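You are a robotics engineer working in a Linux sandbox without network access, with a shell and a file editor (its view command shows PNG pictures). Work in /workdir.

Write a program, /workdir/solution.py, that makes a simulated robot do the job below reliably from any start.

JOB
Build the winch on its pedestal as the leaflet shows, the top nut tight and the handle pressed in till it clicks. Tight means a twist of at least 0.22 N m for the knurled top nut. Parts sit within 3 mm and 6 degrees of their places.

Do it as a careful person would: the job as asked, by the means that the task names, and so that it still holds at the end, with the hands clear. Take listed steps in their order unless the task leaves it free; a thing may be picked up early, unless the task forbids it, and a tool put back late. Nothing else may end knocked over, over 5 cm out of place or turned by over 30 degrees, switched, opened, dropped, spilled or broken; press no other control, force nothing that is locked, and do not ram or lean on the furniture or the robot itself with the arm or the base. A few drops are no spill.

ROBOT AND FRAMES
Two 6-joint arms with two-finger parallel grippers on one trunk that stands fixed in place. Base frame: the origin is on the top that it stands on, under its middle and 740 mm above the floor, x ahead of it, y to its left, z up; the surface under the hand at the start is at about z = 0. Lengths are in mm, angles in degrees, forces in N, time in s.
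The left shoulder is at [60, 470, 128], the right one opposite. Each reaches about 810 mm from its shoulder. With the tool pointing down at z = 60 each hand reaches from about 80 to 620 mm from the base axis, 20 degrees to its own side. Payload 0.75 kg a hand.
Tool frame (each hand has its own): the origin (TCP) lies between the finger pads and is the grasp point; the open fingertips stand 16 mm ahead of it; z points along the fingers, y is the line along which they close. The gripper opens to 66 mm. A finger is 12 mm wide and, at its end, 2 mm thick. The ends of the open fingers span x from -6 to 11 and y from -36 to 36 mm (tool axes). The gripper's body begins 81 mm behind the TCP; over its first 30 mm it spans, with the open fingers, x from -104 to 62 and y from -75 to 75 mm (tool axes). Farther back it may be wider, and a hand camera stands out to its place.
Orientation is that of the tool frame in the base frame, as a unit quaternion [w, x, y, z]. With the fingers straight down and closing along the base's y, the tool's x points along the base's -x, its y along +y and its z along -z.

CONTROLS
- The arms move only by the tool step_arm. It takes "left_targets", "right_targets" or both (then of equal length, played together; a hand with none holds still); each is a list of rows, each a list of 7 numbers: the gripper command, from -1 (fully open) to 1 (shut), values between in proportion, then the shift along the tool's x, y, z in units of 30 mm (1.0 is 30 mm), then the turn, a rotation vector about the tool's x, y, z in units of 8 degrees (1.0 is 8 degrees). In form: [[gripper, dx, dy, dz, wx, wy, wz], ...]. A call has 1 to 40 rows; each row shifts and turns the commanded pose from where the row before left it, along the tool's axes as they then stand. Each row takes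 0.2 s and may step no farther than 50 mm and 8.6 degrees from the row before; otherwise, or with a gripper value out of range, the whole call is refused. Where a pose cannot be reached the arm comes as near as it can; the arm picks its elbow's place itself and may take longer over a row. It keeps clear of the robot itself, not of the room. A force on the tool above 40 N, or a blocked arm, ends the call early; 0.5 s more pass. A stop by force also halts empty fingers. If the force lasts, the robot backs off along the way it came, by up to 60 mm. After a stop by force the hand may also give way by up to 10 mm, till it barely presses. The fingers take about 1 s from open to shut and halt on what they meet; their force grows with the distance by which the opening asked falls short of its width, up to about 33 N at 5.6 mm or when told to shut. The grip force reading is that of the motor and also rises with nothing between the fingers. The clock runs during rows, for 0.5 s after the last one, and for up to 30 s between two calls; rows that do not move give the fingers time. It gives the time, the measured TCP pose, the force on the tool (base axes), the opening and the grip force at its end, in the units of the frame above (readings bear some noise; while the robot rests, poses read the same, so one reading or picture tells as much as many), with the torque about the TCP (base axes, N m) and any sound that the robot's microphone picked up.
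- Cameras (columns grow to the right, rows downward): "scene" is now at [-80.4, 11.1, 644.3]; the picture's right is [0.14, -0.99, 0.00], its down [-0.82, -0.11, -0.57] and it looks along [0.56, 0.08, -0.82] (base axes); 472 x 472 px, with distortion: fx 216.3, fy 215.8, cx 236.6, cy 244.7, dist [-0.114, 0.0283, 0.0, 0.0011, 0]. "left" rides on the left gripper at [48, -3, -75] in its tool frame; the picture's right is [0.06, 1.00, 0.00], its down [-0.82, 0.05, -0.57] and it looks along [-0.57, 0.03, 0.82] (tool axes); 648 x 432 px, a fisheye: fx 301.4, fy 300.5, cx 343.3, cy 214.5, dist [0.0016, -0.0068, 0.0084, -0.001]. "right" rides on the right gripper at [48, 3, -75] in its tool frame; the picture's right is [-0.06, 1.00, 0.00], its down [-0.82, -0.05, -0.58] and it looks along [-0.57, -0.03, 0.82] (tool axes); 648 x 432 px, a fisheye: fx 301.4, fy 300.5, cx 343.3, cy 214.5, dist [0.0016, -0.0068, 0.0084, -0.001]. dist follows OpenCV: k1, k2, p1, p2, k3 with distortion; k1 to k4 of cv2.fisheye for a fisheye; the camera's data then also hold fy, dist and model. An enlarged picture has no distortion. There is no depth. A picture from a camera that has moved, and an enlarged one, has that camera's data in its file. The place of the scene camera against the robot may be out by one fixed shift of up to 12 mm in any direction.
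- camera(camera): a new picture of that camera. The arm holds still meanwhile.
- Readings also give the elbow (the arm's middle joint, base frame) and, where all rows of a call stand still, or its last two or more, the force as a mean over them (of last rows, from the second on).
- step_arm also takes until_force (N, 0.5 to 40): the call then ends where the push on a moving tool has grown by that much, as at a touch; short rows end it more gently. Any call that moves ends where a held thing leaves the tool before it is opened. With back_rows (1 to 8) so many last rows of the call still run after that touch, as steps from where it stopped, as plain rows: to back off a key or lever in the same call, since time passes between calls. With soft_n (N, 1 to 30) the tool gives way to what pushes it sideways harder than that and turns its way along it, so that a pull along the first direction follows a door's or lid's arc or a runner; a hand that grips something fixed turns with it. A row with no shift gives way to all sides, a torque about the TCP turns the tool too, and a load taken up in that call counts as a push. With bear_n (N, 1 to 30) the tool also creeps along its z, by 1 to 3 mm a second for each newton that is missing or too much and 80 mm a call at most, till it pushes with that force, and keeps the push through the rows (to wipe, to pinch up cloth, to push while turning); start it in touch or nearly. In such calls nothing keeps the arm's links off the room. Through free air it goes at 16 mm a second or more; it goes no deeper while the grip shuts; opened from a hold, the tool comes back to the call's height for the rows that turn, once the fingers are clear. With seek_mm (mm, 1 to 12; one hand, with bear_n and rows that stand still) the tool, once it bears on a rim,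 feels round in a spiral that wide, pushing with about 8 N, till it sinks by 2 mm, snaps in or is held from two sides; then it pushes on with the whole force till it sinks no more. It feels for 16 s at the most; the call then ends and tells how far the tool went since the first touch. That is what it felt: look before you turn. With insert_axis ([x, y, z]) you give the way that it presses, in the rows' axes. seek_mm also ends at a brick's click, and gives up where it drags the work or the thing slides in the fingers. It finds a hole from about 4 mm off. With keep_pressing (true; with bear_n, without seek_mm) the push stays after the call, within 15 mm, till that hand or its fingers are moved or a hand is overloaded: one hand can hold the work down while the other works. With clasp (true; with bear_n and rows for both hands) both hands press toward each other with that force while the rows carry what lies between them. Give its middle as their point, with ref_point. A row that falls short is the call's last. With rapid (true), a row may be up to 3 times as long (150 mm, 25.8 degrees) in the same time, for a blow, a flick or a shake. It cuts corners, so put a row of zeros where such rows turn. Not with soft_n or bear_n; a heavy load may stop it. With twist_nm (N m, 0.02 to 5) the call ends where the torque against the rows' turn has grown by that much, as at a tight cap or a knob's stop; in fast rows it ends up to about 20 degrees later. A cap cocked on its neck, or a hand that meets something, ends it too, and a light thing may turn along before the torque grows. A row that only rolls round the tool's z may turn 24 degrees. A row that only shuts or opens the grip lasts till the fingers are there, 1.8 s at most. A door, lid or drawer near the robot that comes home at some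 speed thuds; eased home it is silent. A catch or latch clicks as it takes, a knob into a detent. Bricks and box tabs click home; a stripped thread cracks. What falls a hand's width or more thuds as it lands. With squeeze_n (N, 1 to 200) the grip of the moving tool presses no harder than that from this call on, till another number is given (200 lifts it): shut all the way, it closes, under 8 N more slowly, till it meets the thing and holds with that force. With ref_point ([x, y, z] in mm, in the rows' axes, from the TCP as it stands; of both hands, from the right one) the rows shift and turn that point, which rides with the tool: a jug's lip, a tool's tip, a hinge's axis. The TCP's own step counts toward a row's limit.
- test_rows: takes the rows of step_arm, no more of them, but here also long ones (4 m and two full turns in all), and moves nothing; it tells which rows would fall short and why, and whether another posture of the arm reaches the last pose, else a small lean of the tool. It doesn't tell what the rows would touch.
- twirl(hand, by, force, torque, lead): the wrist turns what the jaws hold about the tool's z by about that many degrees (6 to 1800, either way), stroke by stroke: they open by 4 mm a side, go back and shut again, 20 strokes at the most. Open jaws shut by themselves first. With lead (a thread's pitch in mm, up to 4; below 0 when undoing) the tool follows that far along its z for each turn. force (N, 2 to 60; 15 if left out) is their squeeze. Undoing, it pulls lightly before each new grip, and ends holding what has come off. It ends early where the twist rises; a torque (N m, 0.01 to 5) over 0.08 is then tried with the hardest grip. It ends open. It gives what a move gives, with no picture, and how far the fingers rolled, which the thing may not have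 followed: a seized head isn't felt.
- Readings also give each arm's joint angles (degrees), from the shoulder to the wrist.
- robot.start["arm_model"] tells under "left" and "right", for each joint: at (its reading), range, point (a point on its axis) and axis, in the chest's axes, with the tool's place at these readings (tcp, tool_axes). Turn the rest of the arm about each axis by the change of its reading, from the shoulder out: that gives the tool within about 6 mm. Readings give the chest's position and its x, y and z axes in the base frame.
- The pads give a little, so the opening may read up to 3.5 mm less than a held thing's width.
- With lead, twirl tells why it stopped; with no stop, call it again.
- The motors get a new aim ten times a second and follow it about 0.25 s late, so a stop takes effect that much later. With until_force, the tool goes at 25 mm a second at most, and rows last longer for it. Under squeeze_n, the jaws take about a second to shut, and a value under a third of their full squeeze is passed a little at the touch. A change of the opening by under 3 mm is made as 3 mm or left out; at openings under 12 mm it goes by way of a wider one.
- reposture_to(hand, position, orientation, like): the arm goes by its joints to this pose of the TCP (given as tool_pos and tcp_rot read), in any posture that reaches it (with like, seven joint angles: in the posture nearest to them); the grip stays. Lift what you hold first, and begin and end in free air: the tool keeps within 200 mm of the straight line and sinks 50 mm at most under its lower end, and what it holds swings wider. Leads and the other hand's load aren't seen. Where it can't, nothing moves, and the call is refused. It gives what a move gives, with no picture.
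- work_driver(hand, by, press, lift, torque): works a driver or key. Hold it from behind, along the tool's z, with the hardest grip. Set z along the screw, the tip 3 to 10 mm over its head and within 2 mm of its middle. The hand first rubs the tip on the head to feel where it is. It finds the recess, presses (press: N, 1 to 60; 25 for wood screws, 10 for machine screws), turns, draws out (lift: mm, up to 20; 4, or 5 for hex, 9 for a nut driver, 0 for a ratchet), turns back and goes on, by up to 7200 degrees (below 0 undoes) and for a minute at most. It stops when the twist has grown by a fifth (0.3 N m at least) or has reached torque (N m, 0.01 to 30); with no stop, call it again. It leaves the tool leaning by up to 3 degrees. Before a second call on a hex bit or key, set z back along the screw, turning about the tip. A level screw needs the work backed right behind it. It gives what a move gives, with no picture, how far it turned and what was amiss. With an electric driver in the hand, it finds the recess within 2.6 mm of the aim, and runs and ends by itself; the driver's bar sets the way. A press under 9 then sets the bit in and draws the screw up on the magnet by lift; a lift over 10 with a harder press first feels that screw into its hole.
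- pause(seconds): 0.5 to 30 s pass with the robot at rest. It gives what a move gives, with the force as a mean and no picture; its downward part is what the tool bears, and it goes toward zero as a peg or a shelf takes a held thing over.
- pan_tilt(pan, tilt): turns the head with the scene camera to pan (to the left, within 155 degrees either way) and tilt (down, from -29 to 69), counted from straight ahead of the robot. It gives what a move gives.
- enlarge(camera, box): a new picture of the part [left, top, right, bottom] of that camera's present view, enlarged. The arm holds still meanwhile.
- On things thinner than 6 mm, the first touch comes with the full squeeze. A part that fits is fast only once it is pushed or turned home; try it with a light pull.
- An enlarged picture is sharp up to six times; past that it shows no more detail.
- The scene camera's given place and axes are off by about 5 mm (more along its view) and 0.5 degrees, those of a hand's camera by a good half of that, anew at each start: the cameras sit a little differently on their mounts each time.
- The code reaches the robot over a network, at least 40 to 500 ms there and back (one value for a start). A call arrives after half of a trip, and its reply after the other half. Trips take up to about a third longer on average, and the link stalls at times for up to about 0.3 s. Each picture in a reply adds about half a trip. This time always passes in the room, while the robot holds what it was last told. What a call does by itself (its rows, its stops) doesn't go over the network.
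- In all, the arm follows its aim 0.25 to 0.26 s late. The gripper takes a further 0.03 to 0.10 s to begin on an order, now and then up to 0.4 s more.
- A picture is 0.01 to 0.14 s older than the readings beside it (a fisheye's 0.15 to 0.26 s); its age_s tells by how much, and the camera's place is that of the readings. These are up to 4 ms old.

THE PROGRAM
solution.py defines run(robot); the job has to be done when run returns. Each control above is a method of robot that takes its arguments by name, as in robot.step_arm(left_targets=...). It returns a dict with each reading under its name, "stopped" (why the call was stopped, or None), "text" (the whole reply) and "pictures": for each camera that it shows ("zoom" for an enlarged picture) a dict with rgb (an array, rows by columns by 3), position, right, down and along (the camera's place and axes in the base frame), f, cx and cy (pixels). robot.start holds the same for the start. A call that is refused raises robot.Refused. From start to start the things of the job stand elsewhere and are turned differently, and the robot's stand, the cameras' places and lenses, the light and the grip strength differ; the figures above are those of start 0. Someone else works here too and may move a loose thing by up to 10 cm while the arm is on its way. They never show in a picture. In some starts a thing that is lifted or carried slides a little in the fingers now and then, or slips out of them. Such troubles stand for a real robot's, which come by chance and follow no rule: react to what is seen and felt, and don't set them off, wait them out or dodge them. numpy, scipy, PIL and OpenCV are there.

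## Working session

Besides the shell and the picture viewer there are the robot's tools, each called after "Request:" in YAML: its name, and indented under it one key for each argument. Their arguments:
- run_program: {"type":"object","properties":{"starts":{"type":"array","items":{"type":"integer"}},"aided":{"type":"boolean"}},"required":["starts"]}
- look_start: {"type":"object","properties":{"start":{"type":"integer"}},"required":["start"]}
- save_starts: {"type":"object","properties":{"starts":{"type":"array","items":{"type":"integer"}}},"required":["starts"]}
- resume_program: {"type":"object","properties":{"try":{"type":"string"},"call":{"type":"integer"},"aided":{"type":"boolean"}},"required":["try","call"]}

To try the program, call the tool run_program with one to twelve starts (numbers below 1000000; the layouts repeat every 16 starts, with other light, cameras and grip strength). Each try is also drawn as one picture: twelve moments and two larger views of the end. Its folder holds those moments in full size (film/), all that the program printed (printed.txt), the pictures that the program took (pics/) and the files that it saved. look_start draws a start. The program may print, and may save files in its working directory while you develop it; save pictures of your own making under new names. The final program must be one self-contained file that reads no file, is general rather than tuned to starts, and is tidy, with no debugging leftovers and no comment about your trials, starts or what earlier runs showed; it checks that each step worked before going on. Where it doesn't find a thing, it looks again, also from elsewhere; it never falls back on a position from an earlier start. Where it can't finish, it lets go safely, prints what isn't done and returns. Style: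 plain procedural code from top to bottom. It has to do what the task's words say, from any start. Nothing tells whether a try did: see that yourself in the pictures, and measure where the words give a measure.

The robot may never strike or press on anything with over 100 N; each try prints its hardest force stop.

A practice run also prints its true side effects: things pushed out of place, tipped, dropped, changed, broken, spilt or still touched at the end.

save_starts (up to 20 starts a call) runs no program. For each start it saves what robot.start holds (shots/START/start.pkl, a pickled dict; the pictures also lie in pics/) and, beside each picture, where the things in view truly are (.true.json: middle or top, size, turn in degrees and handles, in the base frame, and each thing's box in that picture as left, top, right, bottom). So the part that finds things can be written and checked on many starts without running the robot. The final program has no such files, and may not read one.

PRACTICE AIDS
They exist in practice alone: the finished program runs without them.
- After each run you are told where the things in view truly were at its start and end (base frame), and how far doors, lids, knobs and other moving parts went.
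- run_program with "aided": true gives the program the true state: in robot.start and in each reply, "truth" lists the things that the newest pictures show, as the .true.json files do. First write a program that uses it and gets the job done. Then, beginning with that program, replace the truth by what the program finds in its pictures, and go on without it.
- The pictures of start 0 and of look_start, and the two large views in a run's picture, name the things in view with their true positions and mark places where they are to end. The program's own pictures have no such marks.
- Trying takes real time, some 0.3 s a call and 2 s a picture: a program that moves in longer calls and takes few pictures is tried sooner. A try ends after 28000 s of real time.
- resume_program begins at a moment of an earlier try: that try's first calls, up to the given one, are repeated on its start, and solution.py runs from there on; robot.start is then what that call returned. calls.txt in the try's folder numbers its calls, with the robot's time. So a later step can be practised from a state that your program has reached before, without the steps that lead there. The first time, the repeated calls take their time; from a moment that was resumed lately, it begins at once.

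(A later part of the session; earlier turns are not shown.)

```bash
cd /workdir && wc -c src/*.py && cat src/00_head.py src/10_geometry.py src/20_arm.py
```

```text
 10787 src/00_head.py
  2304 src/10_geometry.py
  9317 src/20_arm.py
  8231 src/30_paths.py
 11759 src/40_vision.py
  9385 src/50_calibrate.py
  2375 src/55_pedestal.py
 13209 src/60_parts.py
 14828 src/65_survey.py
 17874 src/70_plan.py
 21564 src/80_handle.py
 11165 src/85_hunt.py
  3096 src/90_run.py
135894 total
"""Builds the self-tailing winch on its pedestal, part by part as the leaflet shows."""
import contextlib
import itertools
import re

import cv2
import numpy as np
from numpy.linalg import inv, norm
from scipy.optimize import least_squares
from scipy.spatial.distance import cdist
from scipy.spatial.transform import Rotation
from debug import *  #D

# ---------------------------------------------------------------- the robot
HANDS = ('left', 'right')
OTHER = {'left': 'right', 'right': 'left'}
SHOULDER = {'left': np.array([60., 470, 128]), 'right': np.array([60., -470, 128])}
TURN_SIGN = {'left': -1, 'right': 1}
UPPER_ARM, FOREARM, HAND_LENGTH = (60, 0, 300), 300, 200
JOINT_RANGE = np.array([[-60, -100, 16, -150, 14, -174], [150, 68, 176, 150, 125, 174]])
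PARK_POSTURE = np.array([5., -35, 108, 0, 100, 0])
MAST = [[-45, 0, 0, 0, 0, 65, 700], [0, 0, 0, 0, 0, 58, 40]]
HEAD_POSES = ((0, 58), (15, 52), (-15, 52))
JOINT_SETS = np.array(list(itertools.product((0, 1), repeat=6)))[1:]
FREE_AIR, MARGINS = 28, (4, 2.5, 1)
ESCAPE_STEPS = np.array([12 * np.array(step) / norm(step) for step in itertools.product((-1, 0, 1), (-1, 0, 1), (0, 1))
                         if any(step)])
# The joints sag: the links' weights (kg), each joint's softness, and its play (at rest, per degree of sag).
LINK_WEIGHTS = (0.24, 0.3, 0.67)
SOFTNESS = np.array([0, 0.137, 0.0865, 0.42, 0.324, 0])
PLAY = np.array([[0.26, 0.06, 0.27, 0.13, 0.12, 0.22], [0, 0.47, 0.3, 0.05, 0, 0]])
JITTER = np.array([0.08, 0.1, 0.12, 0.12, 0.15, 0.15])
# How far the six joint readings, the shoulder's place and the camera's seat may be out.
ERROR_SPREAD = np.array([3.] * 6 + [12, 12, 5] + [5] * 3 + [1.2] * 3)
MAP_SCALE, VIEW_REACH = 1.5, 330
WORK_AREA = [(-50, -570, 0), (780, -570, 0), (780, 700, 0), (-50, 700, 0)]
LOOKOUTS = np.array([(x, y) for y, way in ((470, 1), (200, -1), (-70, 1), (-340, -1)) for x in (140, 350, 560)[::way]])
# The rounds of a search: from where the hands look, and the least merit of a find.
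ROUNDS = [(LOOKOUTS, 0.6), (LOOKOUTS + (-70, 90), 0.55), (LOOKOUTS + (60, -90), 0.5)]
FAINTEST_EDGE = 0.004
SEARCH_PATTERN = [(0, 0)] * 2 + [(r * np.cos(a), r * np.sin(a)) for r, n in ((1.3, 6), (2.6, 10))
                                 for a in np.arange(n) * 2 * np.pi / n]

# The gripping face of a finger (x, z in the hand's frame), whose end is at z = 16.
PAD = np.array([(-1.9, 16), (8.1, 16), (13, 0), (-7.6, 0)])

# ---------------------------------------------------------------- the pedestal, from the foot of its post
POST_TOP, BOSS_TOP, POCKET_TOP = 183.1, 37.3, 38
LEVELS = (0, 20, 25)
BOSSES = ((0, 35), (0, -35))
BASE_POCKETS = ((29.9, 22.1, 141), (-29.9, -22.1, -39))
DRUM_POCKETS = ((0, 26, 180), (0, -26, 0))
# The room (radius, top) that the finished winch takes up.
WINCH = ((60, 62), (42, 158), (25, 190))

# ---------------------------------------------------------------- the parts, each from the middle of its foot
# section: the cut (radius, height) through a round part, over its top from the inside to the outside.
# width: across the fingers.  bite: how far the fingers reach down over the top.  leans: of the hand, camera side up.
# turns: the hand's headings against the part.  alike: the turn after which the part looks the same (any, if left out).
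# wall: a grip on the underside (how far off the axis, how much deeper, how wide).  over: the part that it is fitted to.
SMALL_LEANS = (35, 40, 30, -30, -40)
ALL_LEANS = (0, 10, -10, 20, -20, 30, -30, 40, -40, 45, -45, 50, -50, 60, -60, 70, -70)
RIGHTING_LEANS = (40, -40, 45, -45, 50, -50, 55, -55, 60, -60)
RING_LEANS = (40, 25, 10, 0, -15, -30, -40)
KINDS = {
    'pedestal': dict(section=[(0, 120), (8.39, 120), (8.39, 181.6), (9.65, POST_TOP), (13.73, POST_TOP), (14.95, 181.6),
                              (14.95, 50), (18, 50), (18, 25), (61.9, 25), (61.9, 20)],
                     alike=180),
    'pin': dict(section=[(0, 30), (3, 30), (4, 29), (4, 1)],
                width=8, bite=10, leans=SMALL_LEANS),
    'gear': dict(section=[(4.25, 0), (4.25, 12), (16, 12), (16, 0)],
                 width=31.5, bite=8, leans=SMALL_LEANS, turns=(11.25,), alike=22.5),
    'pawl': dict(section=[(0, 14), (8.5, 14), (8.5, 0)],
                 width=17, bite=6.5, leans=SMALL_LEANS, turns=(90, -90), alike=360),
    'washer': dict(section=[(15.25, 1), (15.25, 4), (16.25, 5), (24.45, 5), (24.95, 4.5), (24.95, 0.5)],
                   width=50, bite=7, leans=(45,) + RING_LEANS),
    'cage': dict(section=[(15.35, 1), (15.35, 23), (16.35, 24), (20.5, 24), (21, 23.5), (21, 0.5)],
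                 width=42, bite=13, leans=(45,) + RING_LEANS),
    'spacer': dict(section=[(15.3, 1), (15.3, 9), (16.3, 10), (19.95, 10), (20.45, 9.5), (20.45, 0.5)],
                   width=41, bite=7, leans=(45,) + RING_LEANS),
    'drum': dict(section=[(21.3, 31), (21.3, 89), (22.3, 90), (39, 90), (39, 86), (31, 83), (28, 79), (28, 48),
                          (30, 45), (57, 33.5), (59.9, 29.5), (59.9, 0)],
                 width=56, bite=30, leans=(-80,), turns=range(0, 180, 15), alike=180, over='cage', weight=0.5),
    'deep jaw': dict(section=[(15.3, 22), (15.3, 33), (16.3, 34), (21, 34), (22, 33), (22, 24), (42, 19), (42, 0),
                              (37, 0), (37, 18)],
                     width=44, bite=7.5, leans=RING_LEANS, wall=(39.2, 4.5, 5.7)),
    'ring': dict(section=[(22.3, 1), (22.3, 8), (23.3, 9), (26.95, 9), (27.45, 8.5), (27.45, 0.5)],
                 width=55, bite=6.5, leans=RING_LEANS),
    'flat jaw': dict(section=[(15.3, 1), (15.3, 14), (16.3, 15), (21, 15), (22, 14), (22, 6.3), (42, 4.5), (42, 2.5),
                              (28, 0)],
                     width=44, bite=6.5, leans=RING_LEANS, wall=(27.9, 3.5, 28.2)),
    'feeder': dict(section=[(15.25, 1), (15.25, 8), (16.25, 9), (22.45, 9), (22.95, 8.5), (22.95, 0.5)],
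                   width=46, bite=6.5, leans=RING_LEANS, turns=(0, 25, -25, 50, -50, 180, 155, -155, 130, -130),
                   alike=360),
    'nut': dict(section=[(15.3, 1), (15.3, 11), (16.3, 12), (24.45, 12), (25, 11.5), (25, 0.5)],
                width=50.5, bite=8, leans=(0, -8, -15, 15, -25, 25, -40)),
    'spindle': dict(section=[(0, 104), (8.6, 104), (8.6, 121), (9.6, 122), (11.95, 122), (12.45, 121.5), (12.45, 100),
                             (8, 100), (8, 1)],
                    width=25, bite=13, leans=(-20, -40, 0, 20, 40, 45, -50), over='nut', weight=0.2),
    'handle': dict(section=[(0, 30), (12, 30), (16, 26), (16, 14), (8.3, 14), (8.3, 1), (7, -0.4)],
                   width=19.5, bite=15, leans=(0, -12, 15, -25, 30, -40, 45, -55, 60), turns=(0, 180), alike=360,
                   over='spindle', weight=0.3),
    'knob': dict(section=[(0, 122), (9, 122), (16, 116), (13.3, 106), (15.5, 79), (14, 43)]),
}
EITHER_WAY_UP = ('pin', 'gear', 'pawl', 'washer', 'cage', 'spacer', 'ring', 'nut')
# The handle's bar from the head to the knob (x, half width, underside, top), and where along it its weight lies.
BAR = np.array([(13, 11, 16, 28), (178, 8.5, 29, 41)])
KNOB, BALANCE, BAR_THICKNESS = 192, 128, 13
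PAWL_TOP = [(-8, 1.55), (-6, 3.63), (-2.85, 3.63), (7.25, 1.47)]
PAWL_SIDE = [(-8.5, 1.7), (-6.2, 4), (-2.8, 4), (8.5, 1.6)]
POCKET_RIMS = ([(-10, 2.5), (-6.7, 5.5), (-2.6, 5.5), (10, 2.9)], [(-11.2, 3), (-7.2, 6.7), (-2.5, 6.7), (11.2, 3.8)])

# ---------------------------------------------------------------- how things look
# A colour is its tones less those of the mat round about, and how much they vary.
COLOURS = {
    'steel': ((0.2, 0.29, 0.02), (0.35, 0.11, 0.09)), 'white': ((0.3, 0.28, 0.02), (0.2, 0.1, 0.07)),
    'black': ((-0.2, 0.27, 0), (0.22, 0.1, 0.07)), 'brass': ((0, 0.5, 0.34), (0.35, 0.15, 0.12)),
    'yellow': ((0.1, 0.33, 0.39), (0.25, 0.13, 0.13)), 'blue': ((0, -0.04, -0.24), (0.3, 0.15, 0.1)),
    'red': ((-0.1, 1, 0.03), (0.4, 0.3, 0.15)), 'wood': ((0.2, 0.38, 0.17), (0.25, 0.1, 0.07)),
    'not mat': ((0, 0, 0), (0.4, 0.1, 0.1)),
}
# The colour of a part, and rings (radius, height) on which it shows from above.
PAINT = {
    'drum': ('steel', (31, 90), (52, 36)), 'deep jaw': ('black', (36, 21), (19, 34)), 'cage': ('black', (18, 24)),
    'flat jaw': ('black', (36, 5), (19, 15)), 'ring': ('yellow', (25, 9)), 'nut': ('brass', (20, 12)),
    'gear': ('brass', (9, 12)), 'washer': ('white', (20, 5)), 'spacer': ('blue', (18, 10)),
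    'feeder': ('steel', (19, 9)), 'pin': ('steel', (2, 30)), 'pawl': ('steel',), 'spindle': ('steel',),
}
# The holders and the leaflet as obstacles (see block), and how parts rest in the rack (y, z, roll).
FURNITURE = {
    'rack': [[0, -46, 0, 27, 69, 0, 19], [0, -152, 0, 27, 39, 0, 6], [0, -146, 0, 27, 3, 0, 12],
             [0, -169, 0, 27, 3, 0, 12], [0, 0, 0, 0, 0, 16, 40]],
    'stand': [[0, 0, 0, 0, 0, 21, 22], [0, 0, 0, 23, 23, 0, 4], [0, 85, 0, 12, 70, 0, 5], [0, 158, 0, 12, 9, 0, 34]],
    'leaflet': [[100 + z / 4, 0, 0, 100 - z / 4, 210, 0, z + 15] for z in range(0, 265, 20)],
}
IN_RACK = {'washer': [(-159, 12, 0), (-141, 11.5, -18), (-177, 11.5, 18)], 'spindle': [(0, 4, 0)]}
BIGGEST_FIRST = (['leaflet'], ['rack'], ['drum'], ['handle'], ['stand'], ['spindle', 'deep jaw', 'flat jaw'],
                 ['cage', 'ring', 'nut', 'gear', 'washer', 'spacer', 'feeder'], ['pawl', 'pin'])

# ---------------------------------------------------------------- the leaflet's steps
# The part, what carries it, its seat there (x, y, z, turn), and the heights over the seat at which it is clear of
# the work, at which its close fit begins, and at which it may be let go.
DROPS, DRUM_TURN = (2, 10, 20, 35, 50), 90
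STEPS = [dict(zip(('kind', 'on', 'seat', 'clear', 'entry', 'release'), row)) for row in [
    *[('pin', 'pedestal', (x, y, 25, 0), 12.3, 12.3, (1,)) for x, y in BOSSES],
    *[('gear', 'pedestal', (x, y, BOSS_TOP, 0), 17.7, 17.7, (1,)) for x, y in BOSSES],
    *[('pawl', 'pedestal', (x, y, POCKET_TOP - 5, turn), 5, 5, (1,)) for x, y, turn in BASE_POCKETS],
    *[(kind, 'pedestal', (0, 0, z, 0), POST_TOP - z, POST_TOP - z, DROPS)
      for kind, z in (('washer', 52), ('cage', 57), ('spacer', 81), ('cage', 91))],
    ('drum', 'pedestal', (0, 0, 27, DRUM_TURN), 156, 58, (1,)),
    *[('pawl', 'drum', (x, y, 94, turn), 5, 5, (1,)) for x, y, turn in DRUM_POCKETS],
    ('deep jaw', 'pedestal', (0, 0, 117, 0), 66, 45, DROPS[:2]),
    ('ring', 'pedestal', (0, 0, 141, 0), 42, 10, (2, 5)),
    ('flat jaw', 'pedestal', (0, 0, 151, 0), 32, 32, (1,)),
    ('feeder', 'pedestal', (0, 0, 166, 180), 17, 17, (1,)),
    ('nut', 'pedestal', (0, 0, 181, 0), 2, 2, (0,)),
    ('spindle', 'pedestal', (0, 0, 84, 0), 99, 99, (1,)),
    ('handle', 'pedestal', (0, 0, 192, -90), 14, 14, (2,)),
]]

THREAD_LEAD, NUT_TIGHT, NUT_TWIST = 2, 175, 0.35

ARM, JOB = {}, {}


class Trouble(Exception):
    """A step did not work."""


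# ---------------------------------------------------------------- geometry
# Poses are 4 x 4 matrices (or stacks of them), lengths mm, angles degrees.

def about(axis, degrees):
    """The turn about the x, y or z axis (0, 1, 2)."""
    a = np.radians(degrees)
    i, j = (axis + 1) % 3, (axis + 2) % 3
    m = np.zeros(np.shape(a) + (4, 4))
    m[..., axis, axis] = m[..., 3, 3] = 1
    m[..., i, i] = m[..., j, j] = np.cos(a)
    m[..., j, i], m[..., i, j] = np.sin(a), -np.sin(a)
    return m


def tumbled(roll, pitch, turn):
    return about(0, roll) @ about(1, pitch) @ about(2, turn)


def shift(x, y, z):
    m = np.tile(np.eye(4), np.broadcast(x, y, z).shape + (1, 1))
    m[..., 0, 3], m[..., 1, 3], m[..., 2, 3] = x, y, z
    return m


def pose(six):
    """The pose of a shift and a rotation vector."""
    m = np.eye(4)
    m[:3, 3] = six[:3]
    m[:3, :3] = cv2.Rodrigues(np.radians(np.asarray(six[3:], float)))[0]
    return m


def six_of(m):
    return np.r_[m[:3, 3], Rotation.from_matrix(m[:3, :3]).as_rotvec(degrees=True)]


def combined(*values):
    """Every combination of some lists of values, as one flat array for each list."""
    return [grid.ravel() for grid in np.meshgrid(*values)]


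def carry(m, points):
    """Points taken through a pose."""
    points = np.asarray(points, float)
    moved = points @ np.swapaxes(m[..., :3, :3], -1, -2)
    return moved + (m[..., :3, 3] if points.ndim == 1 else m[..., None, :3, 3])


def nudged(m, six, point=(0, 0, 0)):
    """A pose shifted, and turned about a point of its own, along the outer axes."""
    centre = carry(m, point)
    return shift(*centre) @ pose(six) @ shift(*-centre) @ m


def gap(a, b, point=(0, 0, 0)):
    """The nudge that takes pose a to pose b."""
    return np.r_[carry(b, point) - carry(a, point), six_of(b @ inv(a))[3:]]


def wrap(degrees):
    return (degrees + 180) % 360 - 180


def heading(v):
    return np.degrees(np.arctan2(v[..., 1], v[..., 0]))


def lean_of(m):
    """How far a pose's z axis is from upright."""
    return np.degrees(np.arccos(np.clip(m[..., 2, 2], -1, 1)))


def slopes(function, x, step=0.01):
    """A function's value and its derivatives."""
    value = function(x)
    return value, np.stack([(function(x + d) - value) / step for d in step * np.eye(len(x))], -1)


# ---------------------------------------------------------------- the arms' kinematics

def chain(h, q):
    """The elbow, wrist and tool frames at joint angles q."""
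    q = np.asarray(q, float)
    s = TURN_SIGN[h]
    elbow = shift(*SHOULDER[h]) @ about(2, s * q[..., 0]) @ about(1, q[..., 1]) @ shift(*UPPER_ARM)
    wrist = elbow @ about(1, q[..., 2]) @ shift(0, 0, FOREARM)
    tool = wrist @ about(2, s * q[..., 3]) @ about(1, q[..., 4]) @ about(2, s * q[..., 5])
    return elbow, wrist, tool @ shift(0, 0, HAND_LENGTH)


def solve_chain(h, tool):
    """The joint angles of a tool frame; not-a-number beyond the reach."""
    s = TURN_SIGN[h]
    w = tool[..., :3, 3] - HAND_LENGTH * tool[..., :3, 2] - SHOULDER[h]
    upper, offset = norm(UPPER_ARM), np.degrees(np.arctan2(UPPER_ARM[0], UPPER_ARM[2]))
    d = norm(w, axis=-1)
    with np.errstate(invalid='ignore'):
        at_shoulder = np.degrees(np.arccos((upper ** 2 + d ** 2 - FOREARM ** 2) / (2 * upper * d)))
        at_elbow = np.degrees(np.arccos((upper ** 2 + FOREARM ** 2 - d ** 2) / (2 * upper * FOREARM)))
    lift = np.degrees(np.arccos(w[..., 2] / d)) - at_shoulder - offset
    bend = 180 - at_elbow + offset
    m = about(1, -lift - bend) @ about(2, -heading(w)) @ tool
    return np.stack([s * heading(w), lift, bend, s * heading(m[..., :2, 2]), lean_of(m),
                     s * heading(m[..., 2, :2] * [-1, 1])], -1)


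def camera_pose(h, q, errors=None):
    """Where a hand's camera truly is at the joint readings q."""
    e = ARM[h]['errors'] if errors is None else errors
    return shift(*e[6:9]) @ chain(h, q + e[:6])[2] @ ARM[h]['mount'] @ pose(e[9:])


def hand_pose(h, q=None):
    """Where the fingers truly are, now or at the joint readings q."""
    return camera_pose(h, ARM[h]['q'] if q is None else q) @ inv(ARM[h]['eye'])


def joints_for(h, hand):
    """The joint readings at which the fingers truly are at this pose."""
    e = ARM[h]['errors']
    tool = shift(*-e[6:9]) @ hand @ ARM[h]['eye'] @ inv(ARM[h]['mount'] @ pose(e[9:]))
    return solve_chain(h, tool) - e[:6]


def joint_room(q):
    """The degrees left to the nearest joint limit, or till the wrist is over the shoulder; below zero out of reach."""
    lift, bend = np.radians(q[..., 1]), np.radians(q[..., 2])
    outward = UPPER_ARM[0] * np.cos(lift) + UPPER_ARM[2] * np.sin(lift) + FOREARM * np.sin(lift + bend)
    room = np.minimum(q - JOINT_RANGE[0], JOINT_RANGE[1] - q).min(-1)
    return np.nan_to_num(np.minimum(room, (outward - 70) / 4), nan=-90)


def droop(h, q):
    """How far each joint's command lies from its reading at rest, and the friction's play about that."""
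    elbow, wrist, tool = chain(h, q + np.eye(7, 6, -1))
    heights = [elbow[:, 2, 3], wrist[:, 2, 3], carry(tool, (-15, 0, -105))[:, 2], carry(tool, (3, 0, 15))[:, 2]]
    energy = np.r_[LINK_WEIGHTS, ARM[h]['weight']] @ heights
    sag = SOFTNESS * (energy[1:] - energy[0])
    return sag, PLAY[0] + PLAY[1] * abs(sag)


# ---------------------------------------------------------------- moving

def take_readings(reply):
    JOB['clicked'] |= bool(re.search('heard:.*(click|snap)', reply['text']))
    for h, arm in ARM.items():
        tool = shift(*reply[h + '_tool_pos'])
        tool[:3, :3] = Rotation.from_quat(np.roll(reply[h + '_tcp_rot'], -1)).as_matrix()
        arm['q'] = solve_chain(h, tool)
        if joint_room(arm['q']) < -20:
            arm['q'] = np.delete(reply[h + '_joint angles'], 2)
        arm['tool'] = tool
        arm['width'], arm['force'] = reply[h + '_grip_width'], np.array(reply[h + '_force'])
        arm['reply'] = reply  #D


def play(h, aims, **options):
    """Commands a list of joint angles, one a row. Returns why the arm stopped, or None."""
    arm = ARM[h]
    for first in range(0, len(aims), 40):
        part = [arm['aim']] + list(aims[first:first + 40])
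        tools = chain(h, part)[2]
        steps = [six_of(inv(a) @ b) / [30, 30, 30, 8, 8, 8] for a, b in zip(tools, tools[1:])]
        rows = [[arm['grip']] + np.where(abs(step) < 1e-9, 0, step).tolist() for step in steps]
        reply = JOB['robot'].step_arm(**{h + '_targets': rows}, **options)
        arm['aim'] = part[-1]
        take_readings(reply)
        note_call(h, reply)  #D
        stopped = reply['stopped'] or ('out of reach' if 'out of reach' in reply['text'] else None)
        if stopped:
            arm['aim'], arm['adrift'] = arm['q'] + droop(h, arm['q'])[0], True
        if arm['thing'] and ('left the tool' in reply['text'] or arm['width'] < 3):
            kind = arm['thing']['kind']
            part_with(h, pose_of(arm['thing']), 'lost')
            raise Trouble('the %s slipped out' % kind)
        if stopped:
            return stopped
    return None


def spaced(h, way, pace=1.0):
    """Rows along a way of joint angles, each within what a row may step."""
    way = np.array(way)
    fine = np.vstack([way[:1]] + [np.linspace(a, b, 13)[1:] for a, b in zip(way, way[1:])])
    tools = chain(h, fine)[2]
    far = norm(np.diff(tools[:, :3, 3], axis=0), axis=1)
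    turned = np.degrees(norm(np.diff(tools[:, :3, :3], axis=0), axis=(1, 2))) / np.sqrt(2)
    cost = np.max([far / 42, turned / 7.5, abs(np.diff(fine, axis=0)).max(1) / 12], 0) / pace
    total = np.r_[0, np.cumsum(cost + 1e-9)]
    marks = np.linspace(0, total[-1], int(total[-1]) + 2)[1:]
    return list(np.stack([np.interp(marks, total, column) for column in fine.T], 1))


def follow(h, way, pace=1.0, wait=2, **options):
    """Leads the joints' readings along a way, allowing for sag and friction. At the end each joint is aimed at the
    middle of its play, where it does not creep."""
    arm = ARM[h]
    bias = np.clip(arm['bias'], -1, 1)
    aims, last = [arm['aim']], arm['q']
    for q in way:
        sag, slack = droop(h, q)
        aims.append(q + sag + bias + slack * np.clip((q - last) / 0.3, -1, 1))
        last = q
    stopped = play(h, spaced(h, aims, pace) + aims[-1:] * wait + [last + sag + bias], **options)
    lag = aims[-1] - arm['q'] - sag
    arm['bias'] = bias / 2 if stopped else np.clip(bias, lag - slack, lag + slack)
    return stopped


def line(h, start, goal):
    """The joint readings along a straight move of the hand."""
    change = gap(start, goal)
    count = 1 + int(max(norm(change[:3]) / 12, norm(change[3:]) / 5))
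    return joints_for(h, np.array([nudged(start, change * k / count) for k in range(1, count + 1)]))


def glide(h, goal, pace=0.5, wait=2):
    way = line(h, hand_pose(h), goal)
    if joint_room(way).min() < -3:
        raise Trouble('the %s arm cannot reach' % h)
    return follow(h, way, pace, wait)


def withdraw(h, goal):
    """Draws the hand back toward a pose, as far as the arm reaches."""
    way = line(h, hand_pose(h), goal)
    way = way[:np.r_[joint_room(way) < -3, True].argmax()]
    if len(way):
        follow(h, way, 0.3)


def creep(h, goal, point, tolerance):
    """One small correction toward a hand pose. Friction and the motors' jitter make every joint that moves
    miss a little, so only those move that are worth it; the others are aimed at the middle of their play."""
    arm = ARM[h]
    q = arm['q']
    sag, slack = droop(h, q)
    miss, effect = slopes(lambda x: gap(goal, hand_pose(h, x), point) / tolerance, q)
    best = None
    for moving in JOINT_SETS:
        part = effect * moving
        change = -np.linalg.solve(part.T @ part + 0.3 * np.eye(6), part.T @ miss)
        cost = norm(miss + effect @ change) ** 2 + norm(part * JITTER) ** 2
        if best is None or cost < best[0]:
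            best = cost, change
    rest = q + best[1] + sag + arm['bias']
    aim = rest + slack * np.sign(best[1].round(4))
    stopped = play(h, spaced(h, [arm['aim'], aim], 0.25) + [aim] * 2 + [rest])
    lag, moved = aim - arm['q'] - sag, arm['q'] - q
    bias = np.where(abs(moved) > 0.08, 0.5 * (arm['bias'] + lag - slack * np.sign(moved)), arm['bias'])
    arm['bias'] = np.clip(bias, lag - slack, lag + slack)
    note_creep(h, best[1], moved, arm['bias'])  #D
    return stopped


def settle(h, goal, point=(0, 0, 0), across=0.5, up=1.0, turn=0.8, tries=12):
    """Brings a point of the hand to its place at this pose. Tells whether it got within the tolerances."""
    tolerance = np.array([across, across, up, turn, turn, turn])
    for attempt in range(tries + 1):
        miss = gap(goal, hand_pose(h), point) / tolerance
        note_settle(h, attempt, miss * tolerance)  #D
        if max(norm(miss[:2]), abs(miss[2:]).max()) < 1 + 0.6 * attempt / tries:
            return True
        if attempt == tries or creep(h, goal, point, tolerance):
            return False


def set_fingers(h, width):
    """Opens the fingers to a width; at 0 they shut on what is between them."""
    arm = ARM[h]
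    grip = float(np.clip(1 - width / 33, -1, 1))
    if grip != arm['grip']:
        arm['grip'] = grip
        play(h, [arm['aim']] * 2)


def reposture(h, q):
    """Goes by the robot's own joint move, after which the commanded pose is known exactly."""
    tool = chain(h, q)[2]
    take_readings(JOB['robot'].reposture_to(
        hand=h, position=tool[:3, 3].tolist(), like=np.insert(q, 2, 0).tolist(),
        orientation=np.roll(Rotation.from_matrix(tool[:3, :3]).as_quat(), 1).tolist()))
    ARM[h].update(aim=np.array(q, float), adrift=False)
```

```bash
cd /workdir && cat src/60_parts.py src/90_run.py
```

```text
# ---------------------------------------------------------------- the parts' shapes

def height_of(kind):
    return max(z for _, z in KINDS[kind]['section'])


def radius_of(kind):
    return max(r for r, _ in KINDS[kind]['section'])


def middle_of(kind):
    return np.array([0, 0, height_of(kind) / 2])


def size_of(kind):
    return np.hypot(radius_of(kind), height_of(kind) / 2)


def grip_point(kind):
    return np.array((BALANCE, 0, 21 + 0.08 * BALANCE) if kind == 'handle' else (0, 0, height_of(kind)), float)


def like_turns(kind, step=15):
    """The turns after which a part looks the same."""
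    return np.arange(0, 360, KINDS[kind].get('alike') or step)


def toppled(kind, at):
    return kind != 'handle' and lean_of(at) > 45


def inverted(kind, at):
    return kind in ('deep jaw', 'flat jaw', 'feeder') and lean_of(at) > 120


def upturned(kind):
    return shift(0, 0, height_of(kind)) @ about(0, 180)


def squared(kind, at):
    """A part's pose, turned about its middle till its axis is upright or level, whichever is nearer."""
    hinge = about(2, heading(at[:, 2]))[:3, 1]
    return nudged(at, np.r_[0, 0, 0, hinge * (90 * round(lean_of(at) / 90) - lean_of(at))], middle_of(kind))


def both_sides(half):
    return np.array(half + [(x, -y) for x, y in half[::-1]], float)


def carry_edges(m, edges):
    return np.c_[carry(m, edges[:, :3]), edges[:, 3:6] @ m[:3, :3].T]


def hidden_by(kind, points, eye):
    """Which points the body of a part hides from the eye, all in the part's frame."""
    shape = KINDS[kind]
    if 'body' not in shape:
        body = np.zeros((2000, 700), np.uint8)
        cut = shape['section'] + [(0, 0)] * (shape['section'][0][0] == 0)
        cut += [(cut[-1][0] - 3, 0), (cut[-1][0] - 8, cut[0][1] - 4)] * (kind == 'drum')
        cv2.fillPoly(body, [np.round(np.array(cut) * 10 + (0, 10)).astype(np.int32)], 1)
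        shape['body'] = cv2.erode(body, np.ones((3, 3), np.uint8))
    ray = eye - points[:, :3]
    nearby = np.geomspace(0.4, 130, 30) / norm(ray, axis=1, keepdims=True)
    crossing = (np.linspace(0.5, height_of(kind) - 0.5, 12) - points[:, 2:3]) / (ray[:, 2:] + 1e-9)
    steps = points[:, None, :3] + np.clip(np.hstack([nearby, crossing]), nearby[:, :1], 1)[..., None] * ray[:, None]
    return shape['body'][np.clip(steps[..., 2] * 10 + 10.5, 0, 1999).astype(int),
                         np.clip(norm(steps[..., :2], axis=2) * 10 + 0.5, 0, 699).astype(int)].any(1)


def pocket_edges(pockets, z):
    return [carry_edges(shift(x, y, z) @ about(2, turn), polygon(both_sides(rim), 0))
            for x, y, turn in pockets for rim in POCKET_RIMS]


def part_edges(kind, eye):
    """The edges of a part that can be seen from the eye, in the part's frame."""
    section = KINDS[kind]['section']
    if kind == 'pawl' and eye[2] < 0.5 * norm(eye[:2]):
        corners = both_sides(PAWL_SIDE)
        ends = np.roll(corners, -1, 0)
        facing = (ends - corners) @ (eye[1], -eye[0]) > 0.3 * norm(eye) * norm(ends - corners, axis=1)
        return np.vstack([segment((*a, 1), (*a, 13), 14) for a in corners[facing | np.roll(facing, 1)]]
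                         + [segment((*a, z), (*b, z), int(1.3 * norm(b - a)))
                            for a, b in zip(corners[facing], ends[facing]) for z in (0.2, 13.8)])
    if kind == 'pawl':
        return np.vstack([polygon(both_sides(PAWL_TOP), 14, 0.7), polygon(both_sides(PAWL_SIDE), 13.3, 2.5)])
    if kind == 'gear':
        tooth = np.array([(12.7, -1.8, 0), (16, -0.72, 0), (16, 0.72, 0), (12.7, 1.8, 0)])
        outline = carry(about(2, np.arange(16) * 22.5), tooth).reshape(-1, 3)[:, :2]
        return np.vstack([polygon(outline, 12, 2), circle(4.25, 12)])
    edges = [circle(r, z, count=int(max(40, 1.5 * r)) if z > 1 or eye[2] < 90 else 20) for r, z in section if r > 0]
    edges += [flanks(low, high, eye, int(2 + (high[1] - low[1]) / 3)) for high, low in zip(section, section[1:])
              if high[1] - low[1] > 8 + 0.5 * abs(high[0] - low[0])]
    if kind == 'knob':
        edges = edges[:2] + edges[4:]
    if kind == 'pedestal':
        edges += pocket_edges(BASE_POCKETS, POCKET_TOP)
        edges += [circle(r, BOSS_TOP, boss, 30) for boss in BOSSES for r in (9, 5.14)]
        edges += [circle(3.45, 25, 52 * about(2, a)[:2, 0], 20) for a in (0, -40, 140, 180)]
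    if kind == 'drum':
        edges += pocket_edges(DRUM_POCKETS, 99)
    if kind == 'feeder':
        x, z = (48.4, 4.7) if eye[2] > 0 else (50.3, 0.4)
        edges += [segment((24, s * 8.2, z), (48, s * 5.75, z), 20) for s in (-1, 1)]
        edges += [segment((x, -5, z), (x, 5, z)), segment((56.5, -5, 7.7), (56.5, 5, 7.7))]
    if kind == 'handle':
        edges.append(carry_edges(shift(KNOB, 0, 0), part_edges('knob', eye - (KNOB, 0, 0))))
        bar = np.vstack([segment(*[(x, side * half, levels[k]) for x, half, *levels in BAR], 40)
                         for side in (-1, 1) for k in (0, 1)])
        facing = (eye - bar[:, :3] - np.outer(eye[0] - bar[:, 0], (0, 0, 0.08)))[:, 1:] * np.repeat(
            [(-1, -1), (-1, 1), (1, -1), (1, 1)], 40, axis=0)
        edges.append(bar[(facing > 0).any(1) & ~hidden_by('knob', bar[:, :3] - (KNOB, 0, 0), eye - (KNOB, 0, 0))])
    edges = np.vstack(edges)
    return edges[~hidden_by(kind, edges, eye)]


def visible_edges(thing, at, eye):
    """Those edges of a thing at this pose that no other part hides; the eye is in the thing's frame."""
    edges = part_edges(thing['kind'], eye)
    for other in [JOB['base']] + JOB['things']:
        if other is not thing and other['state'] != 'lost':
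            place = inv(pose_of(other)) @ at
            if len(edges) and norm(place[:2, 3]) < 200:
                edges = edges[~hidden_by(other['kind'], carry(place, edges[:, :3]), carry(place, eye))]
    return edges


def pose_of(thing):
    return hand_pose(thing['hand']) @ ARM[thing['hand']]['holds'] if thing['state'] == 'held' else thing['pose']


def part_blocks(kind, at):
    """A part as obstacles."""
    x, y, z = at[:3, 3]
    turn = heading(at[:, 0])
    if kind == 'handle':
        balls = part_balls(kind)
        return [block(x, y, r, z + r) for (x, y, z), r in zip(carry(at, balls[:, :3]), balls[:, 3])]
    if lean_of(at) > 8:
        frame = about(2, heading(at[:, 2]))
        points = carry(inv(frame) @ at, part_balls(kind)[:, :3])
        low, high = points.min(0), points.max(0)
        half = (high - low)[:2] / 2
        rounding = half.min() * abs(at[2, 2])
        return [block(*carry(frame, (low + high) / 2)[:2], rounding, high[2], heading(at[:, 2]), *half - rounding)]
    if kind == 'pawl':
        return [block(x, y, 4, z + 14, turn, 4.5)]
    section = KINDS[kind]['section']
    blocks = [block(x, y, r, z + top) for r, top in section
              if not any(r1 >= r and top1 >= top and (r1, top1) != (r, top) for r1, top1 in section)]
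    if kind == 'drum':
        blocks += [block(*carry(at, (px, py, 0))[:2], 6.7, z + 99, turn, 4.5) for px, py, _ in DRUM_POCKETS]
    if kind == 'feeder':
        blocks.append(block(*carry(at, (38, 0, 0))[:2], 7, z + 9, turn, 13))
    return blocks


def part_balls(kind):
    """Balls that stand for a part in the hand."""
    if kind == 'handle':
        bar = [(x, 0, 21 + 0.08 * x, 10) for x in range(20, KNOB, 12)]
        return np.array([(0, 0, 8, 8), (0, 0, 17, 15)] + bar + [(KNOB, 0, z, 15) for z in range(47, 110, 12)], float)
    if kind == 'pawl':
        return np.array([(x, y, z, 0) for x, y in both_sides(PAWL_SIDE) for z in (0, 14)], float)
    balls = [(*point[:3], 0) for r, z in KINDS[kind]['section'] for point in circle(r, z, count=4 + int(r / 2))]
    balls += [(0, 0, z, 8) for z in range(8, height_of(kind) - 20, 12)]
    return np.array(balls + [(x, 0, 4, 5) for x in (30, 42, 53)] * (kind == 'feeder'), float)


def furniture_blocks(kinds):
    return [[*carry(at, (*b[:2], 0))[:2], heading(at[:, 0]), *b[3:]] for kind, at in JOB['furniture'].items()
            for b in FURNITURE[kind] if kind in kinds]


def known_blocks(without=None):
    parts = [b for thing in JOB['things'] if thing is not without and thing['state'] in ('loose', 'built')
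             for b in part_blocks(thing['kind'], thing['pose'])]
    bases = [block(*SHOULDER[h][:2] + ARM[h]['errors'][6:8], 112, 200) for h in HANDS]
    mast = np.array(MAST, float)
    mast[:, :2] += np.mean([ARM[h]['errors'][6:8] for h in HANDS], 0)
    return JOB['fixtures'] + furniture_blocks(FURNITURE) + parts + bases + mast.tolist()


def all_obstacles(without=None):
    return known_blocks(without) + JOB['unknown'] + JOB['feared']


def pedestal_blocks():
    at = JOB['pedestal']
    x, y, turn = *at[:2, 3], heading(at[:, 0])
    return ([block(x, y, 3, 20, turn, 77, 82), block(x, y, 62, 25), block(x, y, 18, 50), block(x, y, 15, POST_TOP)]
            + [block(*carry(at, (*boss, 0))[:2], 9, 37.6) for boss in BOSSES]
            + [block(*carry(at, (px, py, 0))[:2], 6.7, 37.5, turn + pt, 4.5) for px, py, pt in BASE_POCKETS])


# ---------------------------------------------------------------- measuring a part

def picture_of(h, thing, margin=12):
    """An enlarged picture of a thing where it is thought to be."""
    r, top = radius_of(thing['kind']) + margin, height_of(thing['kind'])
    outline = np.vstack([circle(r, z, count=12) for z in (top + margin / 2, -margin / 2)])
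    if thing['kind'] == 'handle':
        outline = np.vstack([outline] + [circle(r, z, (KNOB, 0), 6) for z in (30, 125)])
    if thing['kind'] == 'feeder':
        outline = np.vstack([outline, circle(margin, 5, (55, 0), 6)])
    return snap(h, carry(inv(camera_pose(h, ARM[h]['q'])) @ pose_of(thing), outline[:, :3]), 0)


def measure(pictures, thing, spread, search=0, variants=np.eye(4)[None], pivot=None, within=999):
    """A thing's pose from pictures, and the share of its edges that were met. spread is how far it may be from where
    it is thought to be, along the room's axes and about its own; search (mm) and variants of its pose widen the first
    look. Only edges within so far of its axis count."""
    pivot = grip_point(thing['kind']) if pivot is None else pivot
    spread = np.array(spread, float)
    start = guess = pose_of(thing)

    def changed(x):
        return shift(*x[:3]) @ start @ shift(*pivot) @ pose(np.r_[0, 0, 0, x[3:]]) @ shift(*-np.array(pivot))

    def edges_from(eye, picture=None):
        edges = visible_edges(thing, start, eye)
        return edges[norm(edges[:, :2], axis=1) < within]
    guesses, slides, effects = guess @ variants, [], []
    for picture in pictures if search else ():
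        view = inv(picture['pose'])
        edges = edges_from(carry(inv(guess), picture['pose'][:3, 3]))
        shown = edges[uncovered(picture, pixels(picture, carry(guess, edges[:, :3])))]
        if len(shown) < 20:
            return guess, 0
        middle = shown[:, :3].mean(0)
        index, slide = slide_to_match(picture, view @ guesses, shown if len(variants) == 1 else edges,
                                      search * picture['f'] / carry(view @ guess, middle)[2])
        start, guesses = guesses[index], guesses[index:index + 1]
        slides.append(slide)
        effects.append(slopes(lambda x: pixels(picture, carry(changed(x * spread), middle)), np.zeros(6))[1])
    if search:
        effect = np.vstack(effects)
        start = changed(spread * np.linalg.solve(effect.T @ effect + np.eye(6), effect.T @ np.concatenate(slides)))
    x, share, count, _ = fit_edges(pictures, edges_from, lambda x, p: inv(p['pose']) @ changed(x), np.zeros(6),
                                   spread / 4, (9, 6, 4, 3, 3))
    for p in pictures: note_fit(p, inv(p['pose']) @ changed(x), edges_from, '%s %.2f' % (thing['kind'], share))  #D
    note('measure', thing['kind'], gap(guess, changed(x), pivot), share, count, sys._getframe(1).f_code.co_name)  #D
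    return changed(x), share * (count >= 20)


def surest(fits):
    """Of some poses, each with how well it matches, the one that matches best."""
    return max(fits, key=lambda fit: fit[1])


def refined(pictures, thing, search):
    """The pose of a resting part that may be so far from where it is thought to be, and the share of its edges met."""
    alike = KINDS[thing['kind']].get('alike', 0)
    swing = min(alike / 2, 180 if search > 5 else 12)
    spread = [search, search, 3, 0.01, 0.01, 8 if alike else 0.01]
    variants = about(2, np.linspace(-swing, swing, 1 + 2 * int(swing / 3)))
    if thing['kind'] == 'handle' and thing['state'] == 'built':
        variants, spread = about(2, np.arange(-25, 25.1, 0.7)), [3, 3, 3, 2, 2, 2]
    elif thing['kind'] == 'handle' or lean_of(thing['pose']) > 3:
        variants, spread = about(2, [0]), [search, search, search if thing['kind'] == 'handle' else 2, 4, 4, 4]
    best = measure(pictures, thing, spread, search, variants)
    random, middle = np.random.default_rng(0), shift(KNOB / 2, 0, 30)
    for size in np.linspace(1, 0.2, 24) if thing['kind'] == 'handle' and search > 6 else ():
        guess = best[0] @ middle @ pose(size * random.normal(0, (4, 4, 4, 12, 3, 3))) @ inv(middle)
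        best = surest([best, measure(pictures, thing, spread, 5, inv(thing['pose']) @ guess[None])])
    return best


# ---------------------------------------------------------------- the job

def clear_hands():
    """Sets what a hand still holds back down, and draws both arms back."""
    for h in HANDS:
        if ARM[h]['thing']:
            park(OTHER[h])
            set_down(h, ARM[h]['thing']['pose'])
    for h in sorted(HANDS, key=lambda h: -hand_pose(h)[2, 3]):
        park(h)


def recover():
    """Clears the hands and looks for what is lost."""
    fear_lost()
    clear_hands()
    hunt()
    JOB['feared'] = []


def persist(action, *arguments):
    """Does a step. After a mishap it recovers and tries again in another way."""
    JOB['tried'], reasons = [], []
    while len(reasons) < 12 and sum('to be seen' in reason for reason in reasons) < 3:
        try:
            if reasons:
                recover()
            return action(*arguments)
        except JOB['mishaps'] as mishap:
            reasons.append(str(mishap))
            note('TROUBLE', reasons[-1], '' if isinstance(mishap, Trouble) else traceback.format_exc())  #D
            note_state('trouble')  #D
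    raise Trouble(reasons[-1])


def size_up(handle):
    """The handle lies in the way till the last step, so its pose has to be known well from the first."""
    if handle['state'] == 'lost':
        raise Trouble('no handle is to be seen')
    look_closely('left' if carry(handle['pose'], grip_point('handle'))[1] > 0 else 'right', handle)


def get_ready():
    """Finds the pedestal, learns where the hands truly are, and finds the parts."""
    JOB['unknown'] = unsurveyed(190, 500)
    clear_hands()
    find_pedestal()
    JOB['unknown'] = unsurveyed(140, JOB['pedestal'][0, 3] + 190)
    for h in HANDS:
        find_fingers(h)
        calibrate(h)
        park(h)
    views = survey()
    JOB['unknown'] = strange_blocks(views) + JOB['unknown'][1:] * missing('leaflet')
    note('strange', len(JOB['unknown']), list(JOB['furniture']), [thing['kind'] for thing in lost_things()])  #D
    if lost_things():
        persist(recover)
    persist(size_up, JOB['things'][-1])


def build():
    """Works through the leaflet's steps."""
    for step in STEPS[JOB['done']:]:
        kind = step['kind']
        note_state('step%02d' % JOB['done'])  #D
        if kind == 'drum':
            persist(make_way)
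        if kind == 'deep jaw':
            persist(turn_to, built('drum'), DRUM_TURN)
        persist(fit_part, step)
        if kind in ('feeder', 'handle'):
            persist(turn_to, built(kind), step['seat'][3])
        if kind == 'nut':
            persist(tighten, built(kind))
        JOB['done'] += 1


def run(robot):
    wake_up(robot)
    try:
        get_ready()
        build()
    except JOB['mishaps'] as mishap:
        print('Not done: %s. Still to fit: %s.' % (mishap, ', '.join(step['kind'] for step in STEPS[JOB['done']:])))
        note('GAVE UP', traceback.format_exc())  #D
    for attempt in range(3):
        with contextlib.suppress(*JOB['mishaps']):
            clear_hands()
            break
    else:
        print('The hands could not be drawn back.')
    note_end()  #D
```

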